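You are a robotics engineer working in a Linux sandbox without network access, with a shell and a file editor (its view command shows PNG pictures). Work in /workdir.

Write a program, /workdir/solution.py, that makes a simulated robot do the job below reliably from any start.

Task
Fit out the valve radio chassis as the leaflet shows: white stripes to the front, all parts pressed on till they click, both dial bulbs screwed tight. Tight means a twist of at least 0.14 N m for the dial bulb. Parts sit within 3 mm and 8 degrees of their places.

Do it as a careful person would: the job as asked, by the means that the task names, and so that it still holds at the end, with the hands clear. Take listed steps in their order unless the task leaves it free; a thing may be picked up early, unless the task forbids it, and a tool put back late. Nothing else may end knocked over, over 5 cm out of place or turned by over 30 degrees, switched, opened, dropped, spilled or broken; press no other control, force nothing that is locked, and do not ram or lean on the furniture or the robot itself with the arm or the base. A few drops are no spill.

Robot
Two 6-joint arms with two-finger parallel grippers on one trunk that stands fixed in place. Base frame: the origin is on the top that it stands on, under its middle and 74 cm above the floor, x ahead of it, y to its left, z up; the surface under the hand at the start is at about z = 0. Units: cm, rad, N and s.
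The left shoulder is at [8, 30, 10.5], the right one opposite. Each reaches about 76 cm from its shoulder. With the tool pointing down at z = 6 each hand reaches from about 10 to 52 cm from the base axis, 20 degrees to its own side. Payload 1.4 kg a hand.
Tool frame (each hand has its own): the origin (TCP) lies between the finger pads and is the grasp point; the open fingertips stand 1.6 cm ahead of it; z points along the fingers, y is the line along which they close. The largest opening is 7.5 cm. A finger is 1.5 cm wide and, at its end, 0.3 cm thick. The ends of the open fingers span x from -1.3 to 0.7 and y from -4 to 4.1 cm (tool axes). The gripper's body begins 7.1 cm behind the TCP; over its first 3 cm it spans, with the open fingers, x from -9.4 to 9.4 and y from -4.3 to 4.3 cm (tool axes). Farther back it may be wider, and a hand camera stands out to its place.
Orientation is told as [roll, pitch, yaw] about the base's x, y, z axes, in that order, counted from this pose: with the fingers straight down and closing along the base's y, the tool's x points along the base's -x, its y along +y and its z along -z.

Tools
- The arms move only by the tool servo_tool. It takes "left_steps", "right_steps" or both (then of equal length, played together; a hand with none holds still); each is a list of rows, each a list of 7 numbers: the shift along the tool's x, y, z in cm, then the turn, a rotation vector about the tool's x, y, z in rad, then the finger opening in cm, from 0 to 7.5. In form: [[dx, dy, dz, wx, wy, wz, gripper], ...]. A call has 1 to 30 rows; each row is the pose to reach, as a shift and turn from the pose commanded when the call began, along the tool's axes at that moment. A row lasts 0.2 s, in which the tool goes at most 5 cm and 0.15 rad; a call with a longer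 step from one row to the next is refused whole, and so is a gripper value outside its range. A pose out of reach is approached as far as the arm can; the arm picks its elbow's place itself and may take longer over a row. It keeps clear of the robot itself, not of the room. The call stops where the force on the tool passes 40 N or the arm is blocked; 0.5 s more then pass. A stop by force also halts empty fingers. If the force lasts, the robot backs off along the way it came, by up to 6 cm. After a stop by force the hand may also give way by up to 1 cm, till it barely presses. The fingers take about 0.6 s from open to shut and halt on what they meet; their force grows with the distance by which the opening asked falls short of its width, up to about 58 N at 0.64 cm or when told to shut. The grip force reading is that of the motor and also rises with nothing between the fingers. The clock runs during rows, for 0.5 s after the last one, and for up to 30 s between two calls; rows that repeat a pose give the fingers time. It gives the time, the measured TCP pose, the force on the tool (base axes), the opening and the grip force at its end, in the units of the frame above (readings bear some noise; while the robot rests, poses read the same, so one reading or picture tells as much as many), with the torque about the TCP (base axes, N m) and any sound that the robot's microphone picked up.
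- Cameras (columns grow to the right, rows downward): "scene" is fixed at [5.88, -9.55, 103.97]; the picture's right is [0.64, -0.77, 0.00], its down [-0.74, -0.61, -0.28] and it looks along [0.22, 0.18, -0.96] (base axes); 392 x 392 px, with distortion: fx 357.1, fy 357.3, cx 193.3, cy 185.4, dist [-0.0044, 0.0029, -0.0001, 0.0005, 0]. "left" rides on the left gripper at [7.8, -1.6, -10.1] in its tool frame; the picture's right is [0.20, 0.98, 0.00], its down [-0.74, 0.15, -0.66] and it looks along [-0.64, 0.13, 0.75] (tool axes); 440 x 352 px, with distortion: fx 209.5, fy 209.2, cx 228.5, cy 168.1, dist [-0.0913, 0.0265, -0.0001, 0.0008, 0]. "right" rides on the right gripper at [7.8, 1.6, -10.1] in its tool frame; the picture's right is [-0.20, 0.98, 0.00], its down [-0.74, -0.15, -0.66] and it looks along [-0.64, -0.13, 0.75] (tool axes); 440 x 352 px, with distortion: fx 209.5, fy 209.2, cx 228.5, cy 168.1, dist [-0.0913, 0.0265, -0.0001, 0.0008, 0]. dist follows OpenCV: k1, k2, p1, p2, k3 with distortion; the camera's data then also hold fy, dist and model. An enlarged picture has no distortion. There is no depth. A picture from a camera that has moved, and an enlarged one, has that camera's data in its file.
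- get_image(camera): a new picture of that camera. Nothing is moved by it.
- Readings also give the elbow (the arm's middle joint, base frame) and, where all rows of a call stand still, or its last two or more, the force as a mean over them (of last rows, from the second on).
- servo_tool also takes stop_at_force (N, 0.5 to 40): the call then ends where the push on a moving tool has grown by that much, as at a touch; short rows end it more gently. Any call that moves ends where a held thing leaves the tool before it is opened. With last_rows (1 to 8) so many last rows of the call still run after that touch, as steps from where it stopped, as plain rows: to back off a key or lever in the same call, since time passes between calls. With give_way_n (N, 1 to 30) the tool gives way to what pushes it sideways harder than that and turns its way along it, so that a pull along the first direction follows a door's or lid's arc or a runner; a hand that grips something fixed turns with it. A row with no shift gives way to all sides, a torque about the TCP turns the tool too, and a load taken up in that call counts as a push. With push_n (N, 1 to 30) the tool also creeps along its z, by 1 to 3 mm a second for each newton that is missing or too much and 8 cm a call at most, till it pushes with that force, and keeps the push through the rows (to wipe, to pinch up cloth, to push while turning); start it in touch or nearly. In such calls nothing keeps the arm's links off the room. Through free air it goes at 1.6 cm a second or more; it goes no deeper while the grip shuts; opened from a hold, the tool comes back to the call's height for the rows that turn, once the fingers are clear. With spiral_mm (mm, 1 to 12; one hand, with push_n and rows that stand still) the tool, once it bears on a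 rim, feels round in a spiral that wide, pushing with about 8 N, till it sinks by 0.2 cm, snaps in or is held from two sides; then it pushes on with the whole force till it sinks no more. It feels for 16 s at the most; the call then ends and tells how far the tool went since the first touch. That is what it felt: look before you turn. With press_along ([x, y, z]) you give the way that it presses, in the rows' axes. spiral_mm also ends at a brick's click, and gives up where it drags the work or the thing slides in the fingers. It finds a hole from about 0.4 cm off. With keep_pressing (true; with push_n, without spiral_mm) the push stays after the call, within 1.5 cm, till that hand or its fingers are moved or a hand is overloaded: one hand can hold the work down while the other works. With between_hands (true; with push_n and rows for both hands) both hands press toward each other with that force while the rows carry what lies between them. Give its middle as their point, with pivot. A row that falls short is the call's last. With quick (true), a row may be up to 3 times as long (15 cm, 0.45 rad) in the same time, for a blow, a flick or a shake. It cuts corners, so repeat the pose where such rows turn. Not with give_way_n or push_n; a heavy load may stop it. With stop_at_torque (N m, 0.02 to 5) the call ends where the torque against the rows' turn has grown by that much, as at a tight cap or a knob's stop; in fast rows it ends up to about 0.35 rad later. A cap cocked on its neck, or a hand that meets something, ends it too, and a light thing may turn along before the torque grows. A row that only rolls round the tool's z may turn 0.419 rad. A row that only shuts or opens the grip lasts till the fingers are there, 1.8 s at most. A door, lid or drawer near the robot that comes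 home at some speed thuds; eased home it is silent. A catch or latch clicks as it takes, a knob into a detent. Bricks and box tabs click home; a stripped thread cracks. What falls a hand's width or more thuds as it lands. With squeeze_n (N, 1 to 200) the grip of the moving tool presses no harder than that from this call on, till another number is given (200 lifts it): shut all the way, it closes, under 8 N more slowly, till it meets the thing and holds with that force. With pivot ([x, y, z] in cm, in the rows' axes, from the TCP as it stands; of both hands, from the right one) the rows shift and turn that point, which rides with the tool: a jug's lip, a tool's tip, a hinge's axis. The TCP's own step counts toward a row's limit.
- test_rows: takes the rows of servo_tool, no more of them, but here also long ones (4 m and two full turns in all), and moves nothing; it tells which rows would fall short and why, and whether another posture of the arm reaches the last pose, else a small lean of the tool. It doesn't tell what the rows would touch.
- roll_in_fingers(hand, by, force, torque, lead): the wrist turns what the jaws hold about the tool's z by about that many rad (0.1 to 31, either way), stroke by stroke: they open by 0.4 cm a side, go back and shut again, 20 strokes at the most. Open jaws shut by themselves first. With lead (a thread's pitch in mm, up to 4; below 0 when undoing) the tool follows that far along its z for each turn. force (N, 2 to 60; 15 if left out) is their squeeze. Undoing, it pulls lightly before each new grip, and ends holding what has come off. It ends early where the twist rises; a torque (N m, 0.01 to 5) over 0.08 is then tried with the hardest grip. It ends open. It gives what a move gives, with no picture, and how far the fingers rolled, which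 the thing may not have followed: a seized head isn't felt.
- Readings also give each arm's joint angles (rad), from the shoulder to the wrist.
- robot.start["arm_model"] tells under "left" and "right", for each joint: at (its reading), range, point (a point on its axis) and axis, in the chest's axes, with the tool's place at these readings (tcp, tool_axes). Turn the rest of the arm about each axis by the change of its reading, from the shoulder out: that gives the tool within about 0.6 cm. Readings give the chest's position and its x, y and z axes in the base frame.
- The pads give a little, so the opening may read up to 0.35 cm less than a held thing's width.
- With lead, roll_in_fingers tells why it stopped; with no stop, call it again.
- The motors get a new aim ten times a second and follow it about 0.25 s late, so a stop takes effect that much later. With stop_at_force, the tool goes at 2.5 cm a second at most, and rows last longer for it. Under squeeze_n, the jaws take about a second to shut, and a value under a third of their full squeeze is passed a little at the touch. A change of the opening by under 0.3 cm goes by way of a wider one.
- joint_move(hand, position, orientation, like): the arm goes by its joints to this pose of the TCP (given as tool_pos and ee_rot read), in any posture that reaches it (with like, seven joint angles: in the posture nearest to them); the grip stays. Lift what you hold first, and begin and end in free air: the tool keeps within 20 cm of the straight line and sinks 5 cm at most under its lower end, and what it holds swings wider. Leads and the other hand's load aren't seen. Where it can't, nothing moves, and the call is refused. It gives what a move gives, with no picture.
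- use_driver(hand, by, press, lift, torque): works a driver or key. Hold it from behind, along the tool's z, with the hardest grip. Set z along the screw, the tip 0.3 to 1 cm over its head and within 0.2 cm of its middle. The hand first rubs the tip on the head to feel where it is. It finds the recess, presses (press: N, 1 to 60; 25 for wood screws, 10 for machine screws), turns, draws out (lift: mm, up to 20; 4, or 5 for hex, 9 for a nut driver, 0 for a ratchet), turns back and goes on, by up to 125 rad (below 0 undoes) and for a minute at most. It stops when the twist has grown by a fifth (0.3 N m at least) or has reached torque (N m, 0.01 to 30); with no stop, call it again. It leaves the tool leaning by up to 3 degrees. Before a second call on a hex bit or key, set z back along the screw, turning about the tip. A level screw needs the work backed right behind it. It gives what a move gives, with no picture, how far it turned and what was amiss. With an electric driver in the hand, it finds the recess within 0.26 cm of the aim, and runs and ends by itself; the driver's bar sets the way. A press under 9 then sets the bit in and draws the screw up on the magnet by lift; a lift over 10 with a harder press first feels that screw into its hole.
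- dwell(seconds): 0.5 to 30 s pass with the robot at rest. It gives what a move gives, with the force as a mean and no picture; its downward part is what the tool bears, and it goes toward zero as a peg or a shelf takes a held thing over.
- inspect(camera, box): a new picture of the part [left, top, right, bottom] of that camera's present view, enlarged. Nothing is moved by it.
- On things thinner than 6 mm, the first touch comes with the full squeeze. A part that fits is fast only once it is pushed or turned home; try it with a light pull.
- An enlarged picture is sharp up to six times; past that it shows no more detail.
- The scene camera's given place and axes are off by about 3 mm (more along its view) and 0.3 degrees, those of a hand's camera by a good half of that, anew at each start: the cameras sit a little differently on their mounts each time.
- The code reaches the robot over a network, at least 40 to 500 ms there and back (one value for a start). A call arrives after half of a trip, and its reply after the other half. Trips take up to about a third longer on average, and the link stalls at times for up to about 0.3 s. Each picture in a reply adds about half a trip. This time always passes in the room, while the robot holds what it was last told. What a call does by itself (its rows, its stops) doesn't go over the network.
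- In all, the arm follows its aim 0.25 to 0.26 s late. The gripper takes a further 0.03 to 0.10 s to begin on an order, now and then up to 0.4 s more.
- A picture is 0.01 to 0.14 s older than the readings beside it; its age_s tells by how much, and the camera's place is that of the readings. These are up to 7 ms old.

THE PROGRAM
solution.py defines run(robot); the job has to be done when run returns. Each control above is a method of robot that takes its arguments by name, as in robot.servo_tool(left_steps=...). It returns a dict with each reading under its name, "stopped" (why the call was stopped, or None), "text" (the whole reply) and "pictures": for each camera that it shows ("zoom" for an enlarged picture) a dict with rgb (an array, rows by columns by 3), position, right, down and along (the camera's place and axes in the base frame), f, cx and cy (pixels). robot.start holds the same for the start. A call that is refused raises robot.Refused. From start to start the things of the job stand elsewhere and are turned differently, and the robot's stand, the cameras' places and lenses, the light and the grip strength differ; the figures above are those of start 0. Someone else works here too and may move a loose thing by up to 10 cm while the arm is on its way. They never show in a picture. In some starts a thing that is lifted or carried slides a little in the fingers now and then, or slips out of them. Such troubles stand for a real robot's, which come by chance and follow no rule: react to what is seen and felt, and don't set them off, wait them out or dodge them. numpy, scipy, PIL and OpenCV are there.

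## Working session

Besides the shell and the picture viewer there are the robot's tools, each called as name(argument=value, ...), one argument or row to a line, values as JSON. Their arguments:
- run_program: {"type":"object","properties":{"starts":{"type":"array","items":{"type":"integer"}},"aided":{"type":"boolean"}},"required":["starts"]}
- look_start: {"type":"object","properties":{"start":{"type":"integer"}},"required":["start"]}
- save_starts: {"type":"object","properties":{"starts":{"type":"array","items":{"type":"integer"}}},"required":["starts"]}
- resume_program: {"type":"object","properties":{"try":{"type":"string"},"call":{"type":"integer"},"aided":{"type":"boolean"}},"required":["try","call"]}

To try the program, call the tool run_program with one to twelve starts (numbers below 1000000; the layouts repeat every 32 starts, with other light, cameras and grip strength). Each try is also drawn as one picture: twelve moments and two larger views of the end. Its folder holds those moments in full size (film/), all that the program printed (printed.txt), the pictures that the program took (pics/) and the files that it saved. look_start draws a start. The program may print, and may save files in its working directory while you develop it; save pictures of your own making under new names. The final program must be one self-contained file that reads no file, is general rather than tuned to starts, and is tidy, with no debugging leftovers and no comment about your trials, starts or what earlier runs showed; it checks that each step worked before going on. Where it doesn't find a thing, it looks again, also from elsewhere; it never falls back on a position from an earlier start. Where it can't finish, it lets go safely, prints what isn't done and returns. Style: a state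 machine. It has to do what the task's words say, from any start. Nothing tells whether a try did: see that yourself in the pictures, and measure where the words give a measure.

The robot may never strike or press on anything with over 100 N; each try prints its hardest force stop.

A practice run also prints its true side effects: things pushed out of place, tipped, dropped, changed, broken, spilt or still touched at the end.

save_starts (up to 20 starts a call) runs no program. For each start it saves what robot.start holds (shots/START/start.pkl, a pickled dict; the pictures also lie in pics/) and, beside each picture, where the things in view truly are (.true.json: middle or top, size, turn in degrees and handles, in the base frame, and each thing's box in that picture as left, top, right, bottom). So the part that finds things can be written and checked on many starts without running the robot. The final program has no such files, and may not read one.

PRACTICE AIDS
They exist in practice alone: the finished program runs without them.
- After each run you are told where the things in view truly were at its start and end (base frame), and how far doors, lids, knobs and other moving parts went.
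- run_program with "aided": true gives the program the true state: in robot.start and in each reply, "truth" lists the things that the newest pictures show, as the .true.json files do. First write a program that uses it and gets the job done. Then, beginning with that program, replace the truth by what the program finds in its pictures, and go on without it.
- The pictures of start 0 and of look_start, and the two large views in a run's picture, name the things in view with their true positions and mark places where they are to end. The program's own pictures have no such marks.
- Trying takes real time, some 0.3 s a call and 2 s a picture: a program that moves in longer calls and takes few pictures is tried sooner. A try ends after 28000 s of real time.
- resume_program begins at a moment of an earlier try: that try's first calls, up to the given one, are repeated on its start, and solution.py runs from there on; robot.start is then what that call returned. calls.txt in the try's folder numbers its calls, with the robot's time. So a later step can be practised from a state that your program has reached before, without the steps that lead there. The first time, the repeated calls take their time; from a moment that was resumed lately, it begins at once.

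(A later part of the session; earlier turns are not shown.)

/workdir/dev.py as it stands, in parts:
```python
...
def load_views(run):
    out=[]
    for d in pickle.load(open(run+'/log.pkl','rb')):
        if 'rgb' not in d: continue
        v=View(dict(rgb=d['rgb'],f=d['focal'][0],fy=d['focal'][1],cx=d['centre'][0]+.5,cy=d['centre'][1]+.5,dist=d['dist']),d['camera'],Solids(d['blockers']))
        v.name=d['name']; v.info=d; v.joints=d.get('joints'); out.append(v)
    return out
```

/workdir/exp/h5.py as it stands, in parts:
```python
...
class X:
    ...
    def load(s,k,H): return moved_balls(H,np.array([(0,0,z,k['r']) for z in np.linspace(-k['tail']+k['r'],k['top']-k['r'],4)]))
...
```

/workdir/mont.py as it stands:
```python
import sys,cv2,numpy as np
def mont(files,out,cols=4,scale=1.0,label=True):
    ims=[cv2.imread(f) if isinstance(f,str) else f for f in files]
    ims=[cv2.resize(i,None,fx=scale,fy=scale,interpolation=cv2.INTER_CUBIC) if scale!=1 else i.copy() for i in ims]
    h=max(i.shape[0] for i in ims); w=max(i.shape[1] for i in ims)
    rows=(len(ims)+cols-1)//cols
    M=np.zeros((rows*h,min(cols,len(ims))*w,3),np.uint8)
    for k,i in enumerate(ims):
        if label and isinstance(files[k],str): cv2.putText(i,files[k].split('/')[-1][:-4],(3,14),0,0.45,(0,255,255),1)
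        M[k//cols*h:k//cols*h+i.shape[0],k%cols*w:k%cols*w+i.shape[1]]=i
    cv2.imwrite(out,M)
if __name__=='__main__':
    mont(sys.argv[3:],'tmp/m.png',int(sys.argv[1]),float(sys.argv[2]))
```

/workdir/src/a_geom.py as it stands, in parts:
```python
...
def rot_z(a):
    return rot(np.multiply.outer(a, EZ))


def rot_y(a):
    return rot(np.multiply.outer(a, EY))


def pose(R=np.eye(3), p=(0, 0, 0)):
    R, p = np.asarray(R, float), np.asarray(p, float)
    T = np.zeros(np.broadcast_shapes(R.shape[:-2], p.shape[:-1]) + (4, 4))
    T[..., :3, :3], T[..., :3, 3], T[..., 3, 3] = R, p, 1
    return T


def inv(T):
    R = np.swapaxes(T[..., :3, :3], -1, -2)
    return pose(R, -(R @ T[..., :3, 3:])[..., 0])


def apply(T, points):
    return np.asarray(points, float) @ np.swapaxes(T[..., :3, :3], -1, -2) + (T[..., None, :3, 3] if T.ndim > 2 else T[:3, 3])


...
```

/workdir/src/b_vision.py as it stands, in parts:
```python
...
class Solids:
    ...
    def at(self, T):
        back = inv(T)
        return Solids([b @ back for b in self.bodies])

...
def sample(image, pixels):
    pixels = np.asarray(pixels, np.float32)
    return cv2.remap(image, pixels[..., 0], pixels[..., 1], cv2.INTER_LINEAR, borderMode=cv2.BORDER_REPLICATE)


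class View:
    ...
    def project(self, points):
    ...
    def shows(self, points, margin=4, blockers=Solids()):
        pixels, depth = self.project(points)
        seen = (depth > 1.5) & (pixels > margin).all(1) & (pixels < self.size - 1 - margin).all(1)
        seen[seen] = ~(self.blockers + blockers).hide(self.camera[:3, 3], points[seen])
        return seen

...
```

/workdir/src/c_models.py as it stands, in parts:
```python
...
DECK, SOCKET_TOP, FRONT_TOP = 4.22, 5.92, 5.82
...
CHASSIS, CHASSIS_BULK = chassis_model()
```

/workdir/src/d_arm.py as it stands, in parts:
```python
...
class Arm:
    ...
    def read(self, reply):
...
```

View /workdir/tmp/m.png

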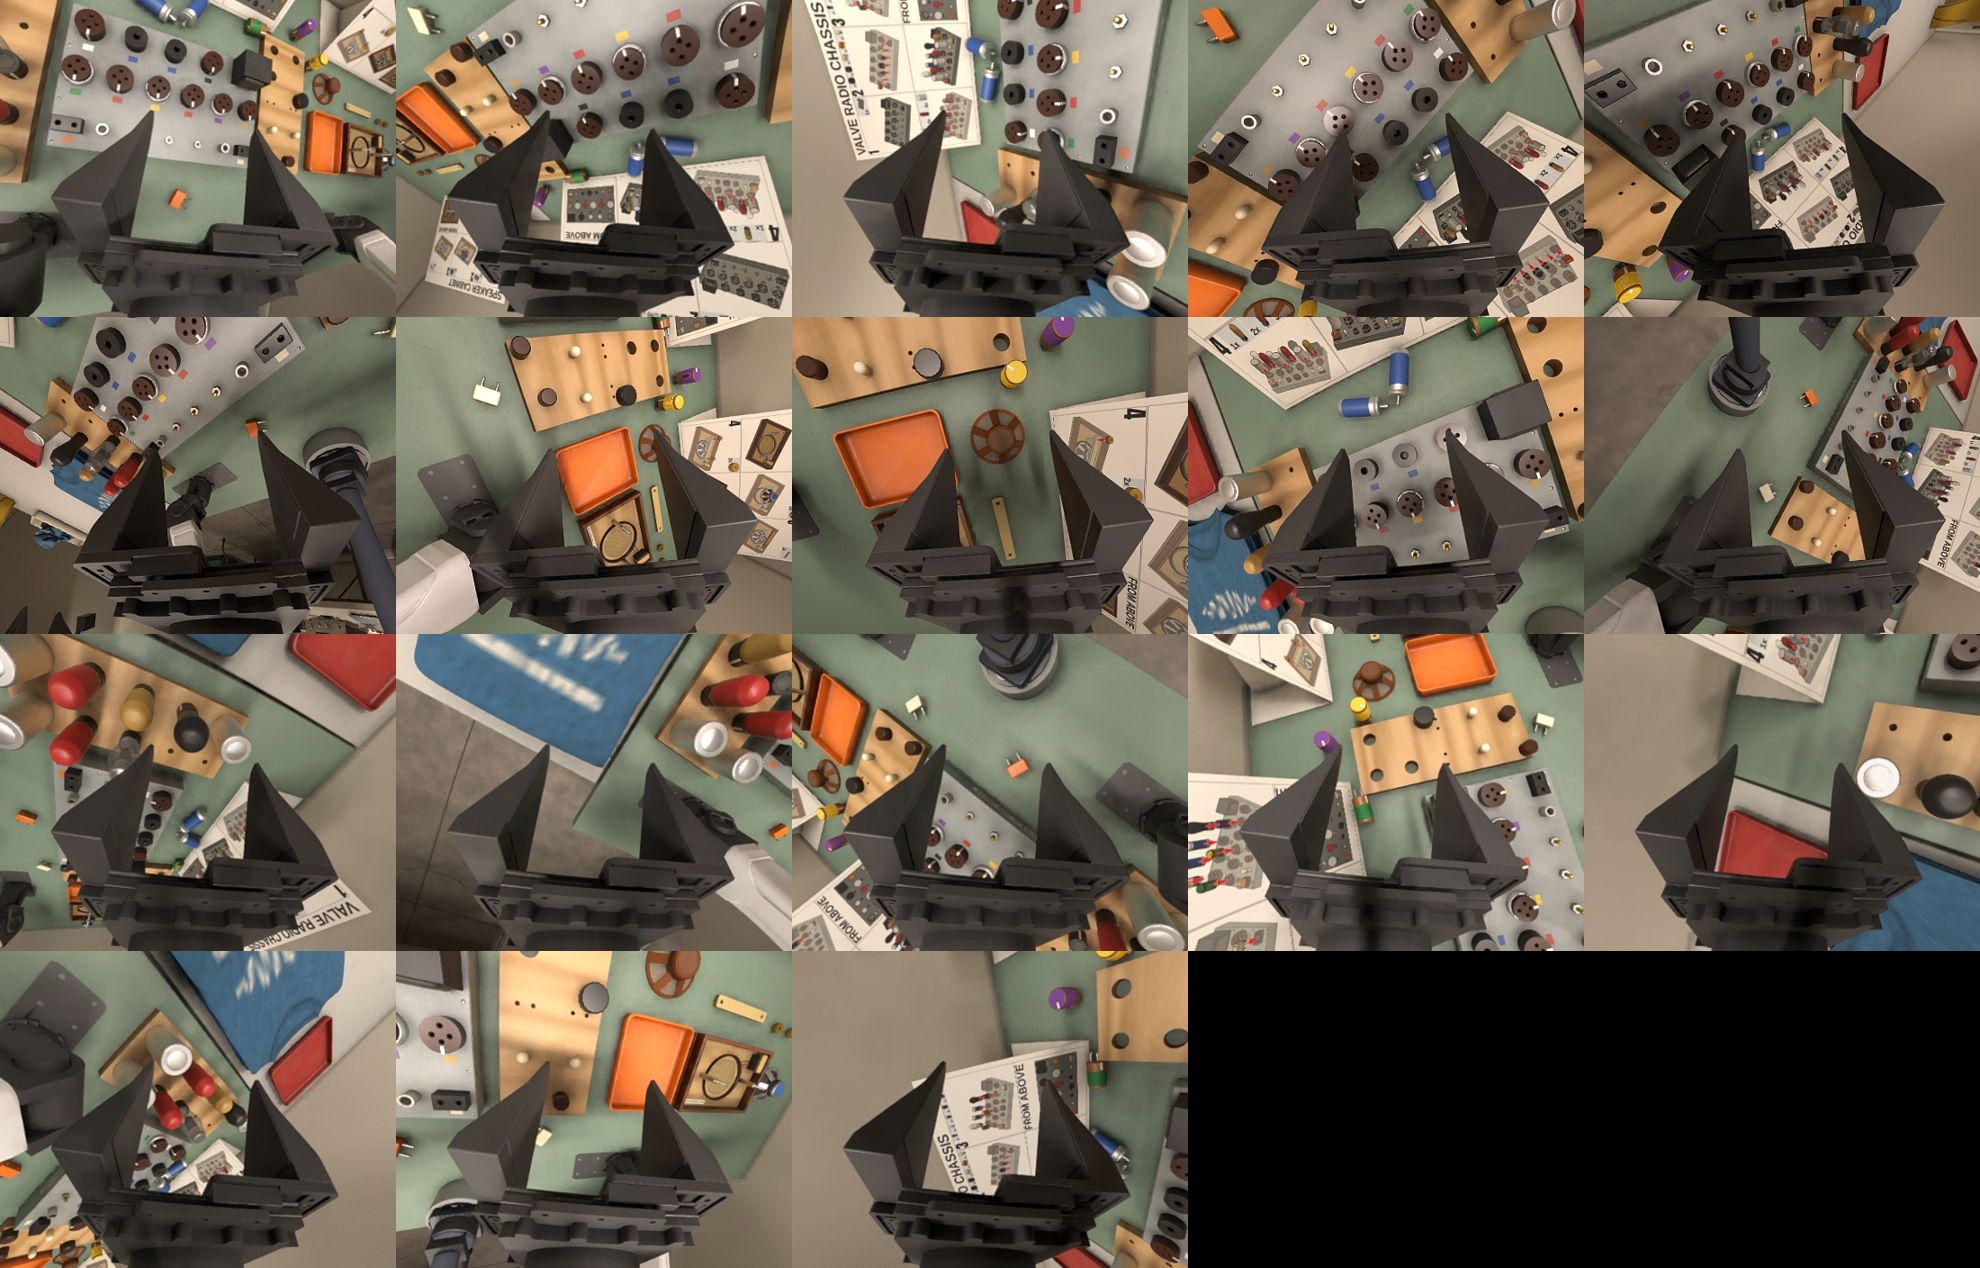

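```bash
cd /workdir && cat >> dev.py <<'EOF'
def ortho(v,T,x0,x1,y0,y1,z,s=20):
    "picture of the plane z of frame T; up is +x, left is +y"
    X,Y=np.meshgrid(np.arange(x1,x0,-1/s),np.arange(y1,y0,-1/s),indexing='ij'); px,d=v.project(apply(T,np.stack([X,Y,z+0*X],-1).reshape(-1,3)))
    px[d<1]=-9; px=px.reshape(X.shape+(2,)).astype(np.float32)
    im=cv2.remap(v.rgb[:,:,::-1],px[...,0],px[...,1],cv2.INTER_CUBIC)
    for x in range(int(np.ceil(x0/5))*5,int(x1),5): r=int((x1-x)*s); im[r,::4]=(0,255,255); cv2.putText(im,str(x),(0,r),0,.45,(0,255,255),1)
    for y in range(int(np.ceil(y0/5))*5,int(y1),5): c=int((y1-y)*s); im[::4,c]=(0,255,255); cv2.putText(im,str(y),(c,12),0,.45,(0,255,255),1)
    return im
EOF
python3 - <<'EOF'
exec(open('/workdir/dev.py').read())
V=load_views('runs/012_start7'); C=V[-1].info['C']
ims=[ortho(V[14],C,-15,28,-54,-15,2,16),ortho(V[8],C,-15,28,-54,-15,2,16),ortho(V[11],C,-18,25,10,49,2,16),ortho(V[15],C,-5,38,10,49,2,16)]
L=C@pose(p=(23.4,0,0))@pose(rot_y(0.52-np.pi/2))
ims+= [ortho(V[9],L,-5,33,-23,23,0,13.5),ortho(V[3],L,-5,33,-23,23,0,13.5)]
mont(ims,'tmp/m.png',3,1)
EOF
```

```text
Traceback (most recent call last):
  File "<stdin>", line 3, in <module>
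  File "<string>", line 88, in ortho
IndexError: index 688 is out of bounds for axis 0 with size 688
```

View /workdir/tmp/m.png

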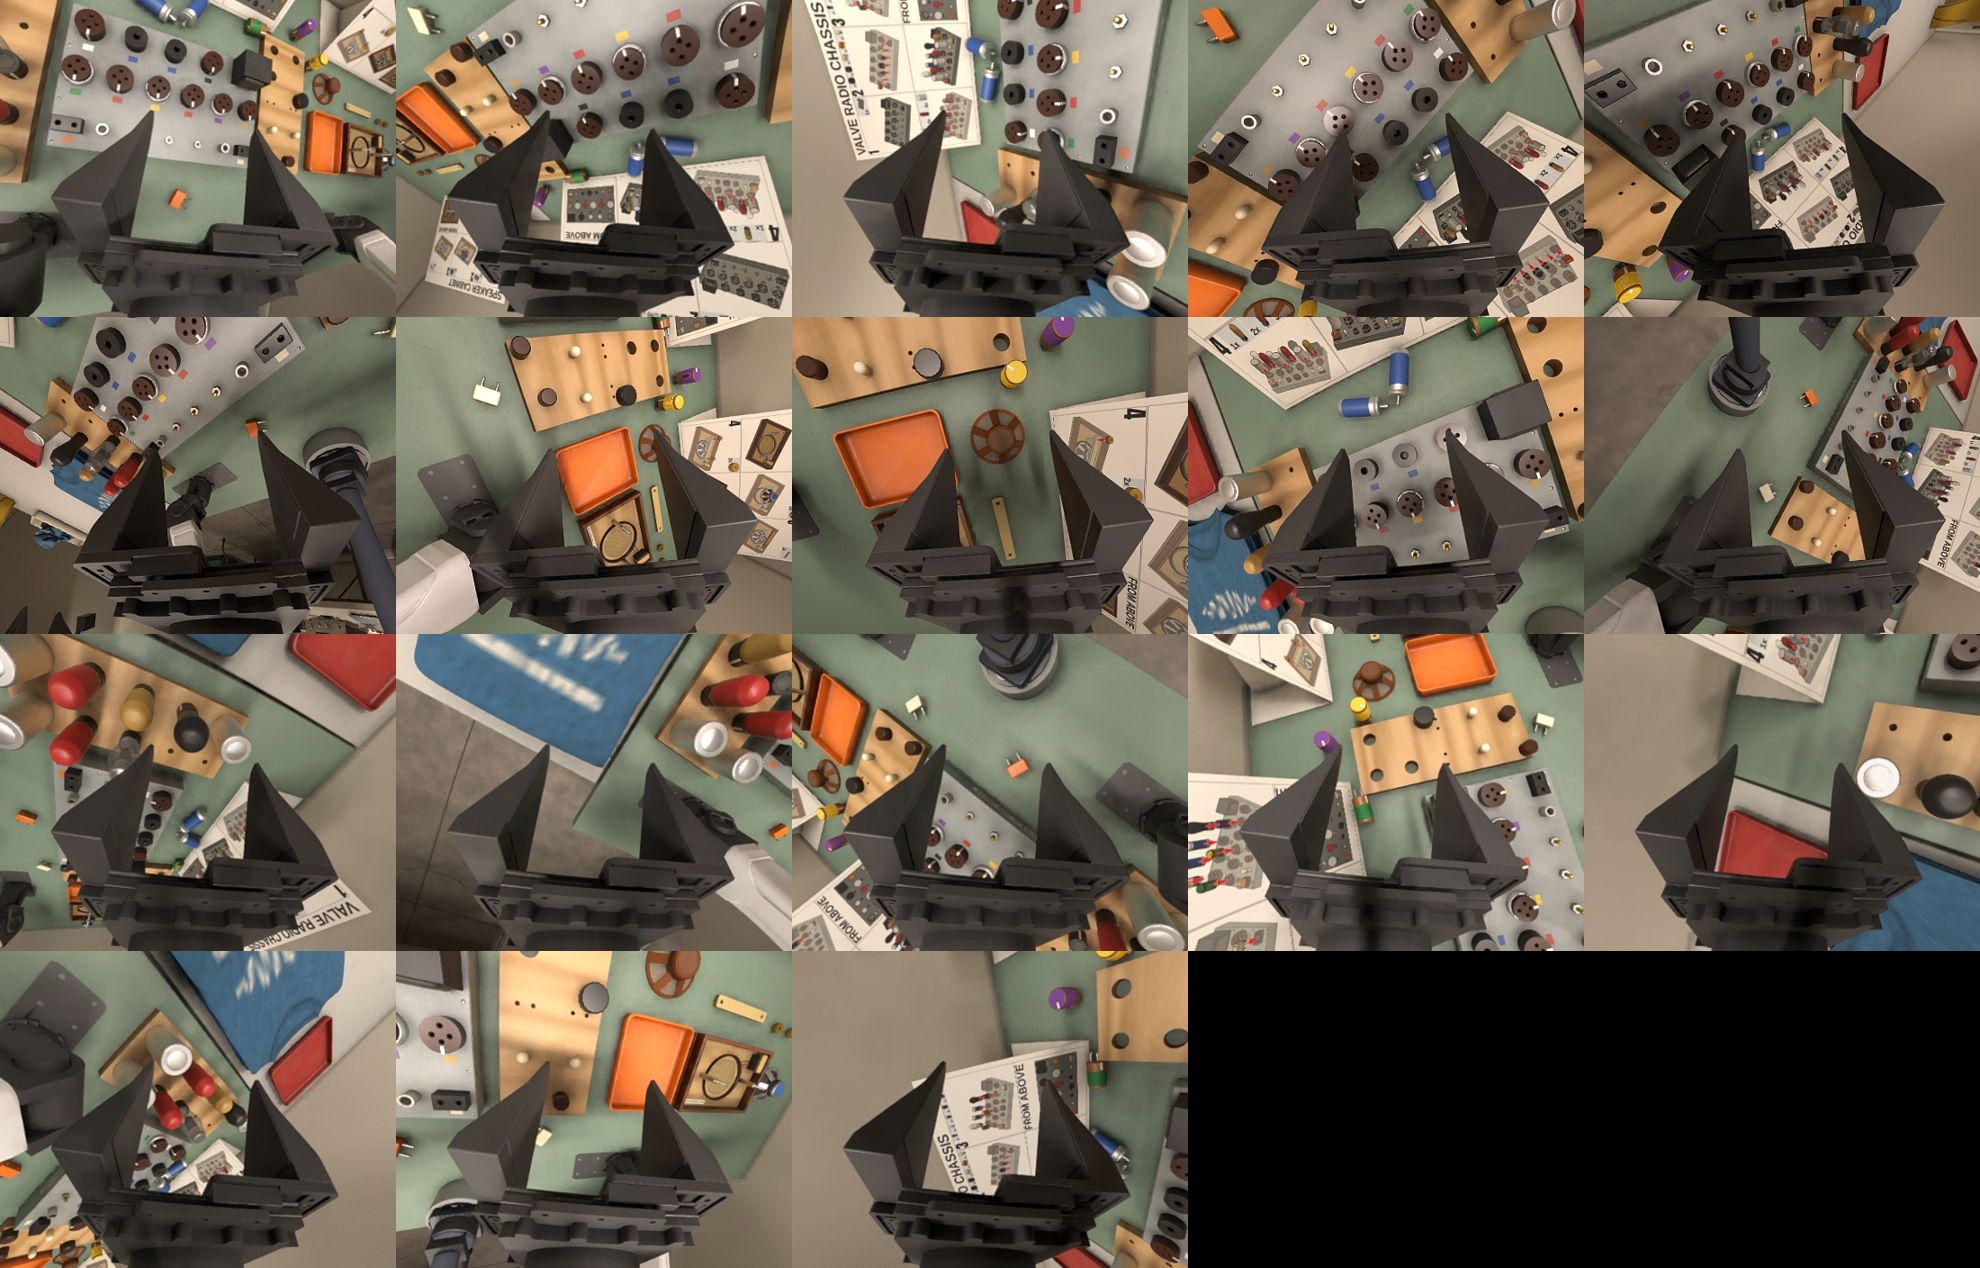

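```bash
cd /workdir && sed -i 's/r=int((x1-x)\*s);/r=min(int((x1-x)*s),len(im)-1);/; s/c=int((y1-y)\*s);/c=min(int((y1-y)*s),im.shape[1]-1);/' dev.py && python3 - <<'EOF'
exec(open('/workdir/dev.py').read())
V=load_views('runs/012_start7'); C=V[-1].info['C']
ims=[ortho(V[14],C,-15,28,-54,-15,2,16),ortho(V[8],C,-15,28,-54,-15,2,16),ortho(V[11],C,-18,25,10,49,2,16),ortho(V[15],C,-5,38,10,49,2,16)]
L=C@pose(p=(23.4,0,0))@pose(rot_y(0.52-np.pi/2))
ims+= [ortho(V[9],L,-5,33,-23,23,0,13.5),ortho(V[3],L,-5,33,-23,23,0,13.5)]
mont(ims,'tmp/m.png',3,1)
EOF
```

```text
(no output)
```

View /workdir/tmp/m.png

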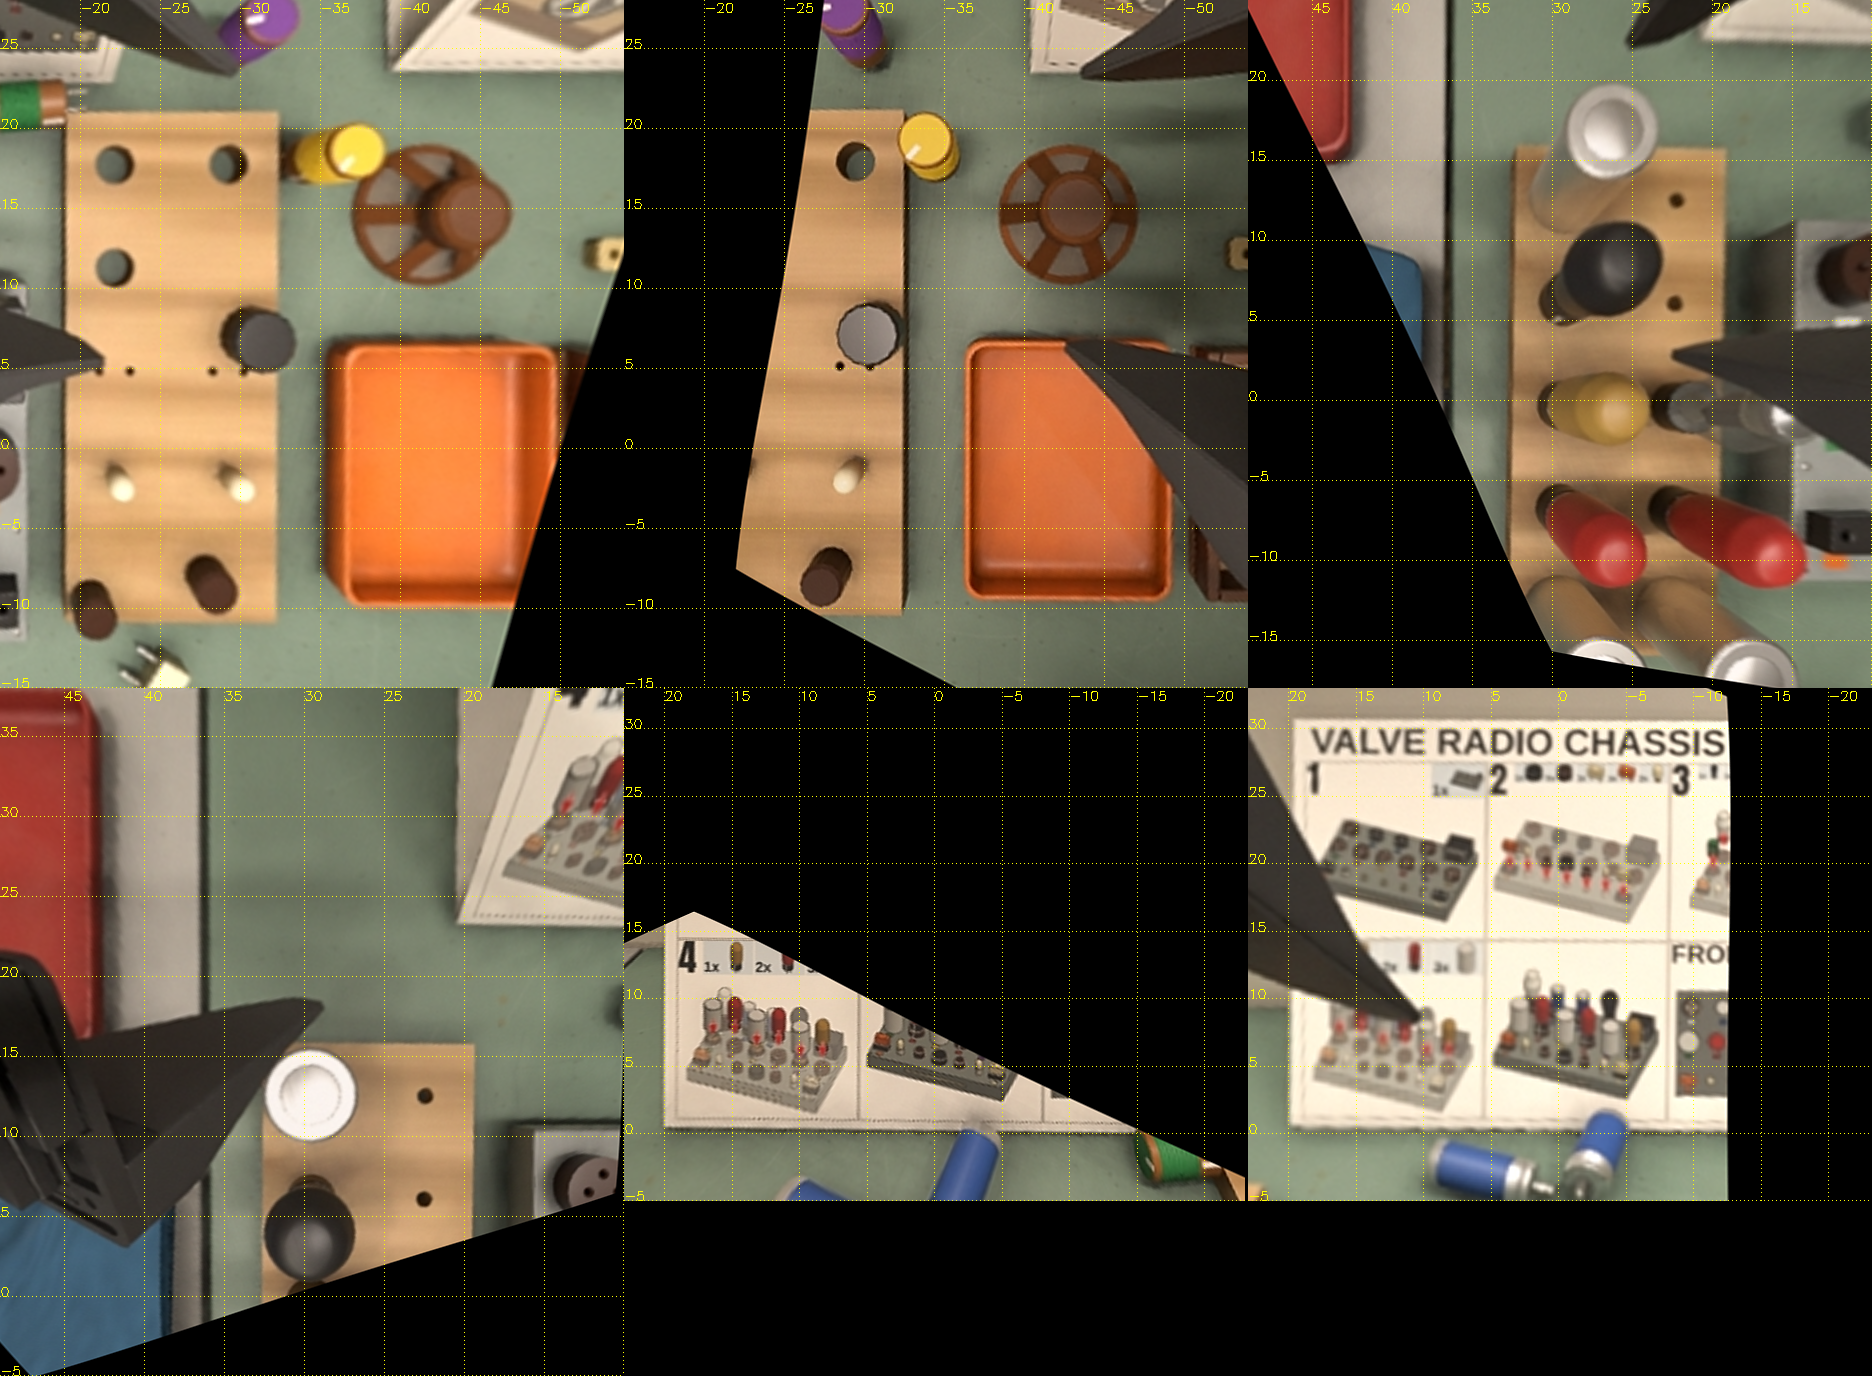

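```bash
cd /workdir && cat > exp/t13.py <<'EOF'
exec(open('/workdir/dev.py').read()); exec(open('src/c_models.py').read())
np.set_printoptions(precision=0,suppress=True)
def grid(x0,x1,y0,y1,step,z=0.0):
    x,y=np.meshgrid(np.arange(x0,x1+1e-6,step),np.arange(y0,y1+1e-6,step)); return np.c_[x.ravel(),y.ravel(),np.full(x.size,z)]
def truth(n):
    out=[]
    for f in glob.glob(f'shots/{n}/pics/*.true.json'):
        for t in json.load(open(f))['things']:
            if not any(np.allclose(t['centre'],u['centre']) for u in out): out.append(t)
    return out
if __name__=='__main__':
  cols={}
  for n in (0,1,2,6,7,12):
    V=load_views(f'runs/012_start{n}'); C=V[-1].info['C']; tr=truth(n); ch=[t for t in tr if 'chassis' in t['name']][0]
    M=C@inv(pose(rot_z(np.radians(ch['yaw']+90)),(*ch['centre'][:2],0)))
    P=apply(C,np.vstack([grid(-22,-11,-30,16,1),grid(11,22,-17,17,1)]))
    for side in('left','right'):
        m=[]
        for v in V:
            if v.info['side']==side:
                k=v.shows(P,4,CHASSIS.solids.at(C))
                if k.sum()>60: m.append(np.median(sample(v.rgb,v.project(P[k])[0][None])[0],0))
        m=np.array(m); g=np.array([120,140,112])/np.median(m,0); print(n,side,np.median(m,0),'G by view',m[:,1])
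        for v in V:
            if v.info['side']!=side: continue
            for t in tr:
                p=apply(M,[t['centre']])+(0,0,1.2 if 'valve' in t['name'] or 'coil' in t['name'] and t['tilt']<10 else .5)
                if v.shows(p,4,CHASSIS.solids.at(C))[0] and np.linalg.norm(p-v.camera[:3,3])<38 and (v.camera[2,3]-p[0,2])/np.linalg.norm(p-v.camera[:3,3])>.7: cols.setdefault(t['name'],[]).append(sample(v.rgb,v.project(p)[0][None])[0,0]*g)
            p=apply(C,[(2,-26,2)])
            if v.shows(p)[0]: cols.setdefault('wood',[]).append(sample(v.rgb,v.project(p)[0][None])[0,0]*g)
            p=apply(C,[(-4.5,5,DECK)])
            if v.shows(p)[0]: cols.setdefault('plate',[]).append(sample(v.rgb,v.project(p)[0][None])[0,0]*g)
            p=apply(C,[(-2,-43,0)])
            if v.shows(p)[0]: cols.setdefault('tray',[]).append(sample(v.rgb,v.project(p)[0][None])[0,0]*g)
  for k,c in cols.items(): c=np.array(c); print(k,len(c),np.percentile(c,15,0),np.median(c,0),np.percentile(c,85,0))
EOF
python3 exp/t13.py; python3 - <<'EOF'
exec(open('/workdir/dev.py').read())
ims=[]
for r in ('010_start0','010_start5','009_start0','011_start0'):
    fs=sorted(glob.glob(f'runs/{r}/pics/*zoom.png')); print(r,len(fs))
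    ims+=fs[:8:2] if r!='010_start5' else fs[::max(len(fs)//8,1)][:8]
mont(ims,'tmp/m.png',5,0.85)
EOF
```

```text
0 left [137. 152. 126.] G by view [168. 145. 158. 157.  87. 146. 139. 108. 158. 157.]
0 right [113. 126. 108.] G by view [116. 120. 117. 141. 134. 131.]
1 left [130. 148. 124.] G by view [151. 137. 142. 152. 161. 106. 145. 160. 131. 174.]
1 right [123. 140. 116.] G by view [147. 142. 137. 131. 140.]
2 left [130. 142. 122.] G by view [147. 147. 141. 142. 138. 125. 147. 138. 149. 145. 141. 106.]
2 right [135. 154. 132.] G by view [167. 154. 150. 142. 156.]
6 left [127. 140. 116.] G by view [148. 112. 115. 140. 124. 144. 154. 152. 146. 125. 103.]
6 right [157. 178. 153.] G by view [178. 170. 191. 181. 174.]
7 left [131. 140. 118.] G by view [148. 137. 148. 129. 145. 147. 159. 131.  98. 140. 100.]
7 right [110. 115.  96.] G by view [113. 107. 107. 152. 133. 117.]
12 left [129. 141. 122.] G by view [128. 148. 149. 151. 141. 144. 154. 110. 138. 124. 124.]
12 right [132. 153. 132.] G by view [113. 163. 144. 170. 133. 153. 156.]
valve radio chassis 33 [91. 95. 83.] [121. 125. 113.] [133. 141. 124.]
green coil 10 [ 86. 134.  73.] [108. 149.  84.] [126. 159. 102.]
wood 46 [181. 154.  98.] [207. 174. 110.] [222. 189. 125.]
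plate 44 [148. 155. 135.] [164. 172. 150.] [183. 194. 169.]
tray 37 [196. 110.  46.] [223. 132.  54.] [236. 144.  80.]
blue capacitor 22 [ 65.  90. 130.] [ 91. 112. 150.] [118. 147. 184.]
red valve 18 [92. 31. 22.] [108.  35.  25.] [158.  55.  45.]
gold valve 9 [112.  87.  38.] [147. 120.  60.] [185. 157.  84.]
black valve 10 [40. 41. 35.] [47. 46. 40.] [101. 103.  92.]
screening can 35 [106. 107.  85.] [219. 229. 205.] [237. 253. 234.]
dial bulb 30 [182. 175. 130.] [206. 202. 157.] [248. 251. 200.]
brown fluted knob 21 [68. 48. 35.] [87. 65. 54.] [121. 106.  89.]
purple coil 13 [112.  76.  85.] [123.  84. 125.] [148. 102. 147.]
yellow coil 9 [145. 108.  27.] [227. 215.  82.] [240. 237.  94.]
clear glass valve 6 [77. 78. 65.] [ 98. 101.  84.] [151. 149. 133.]
010_start0 10
010_start5 15
009_start0 12
011_start0 16
```

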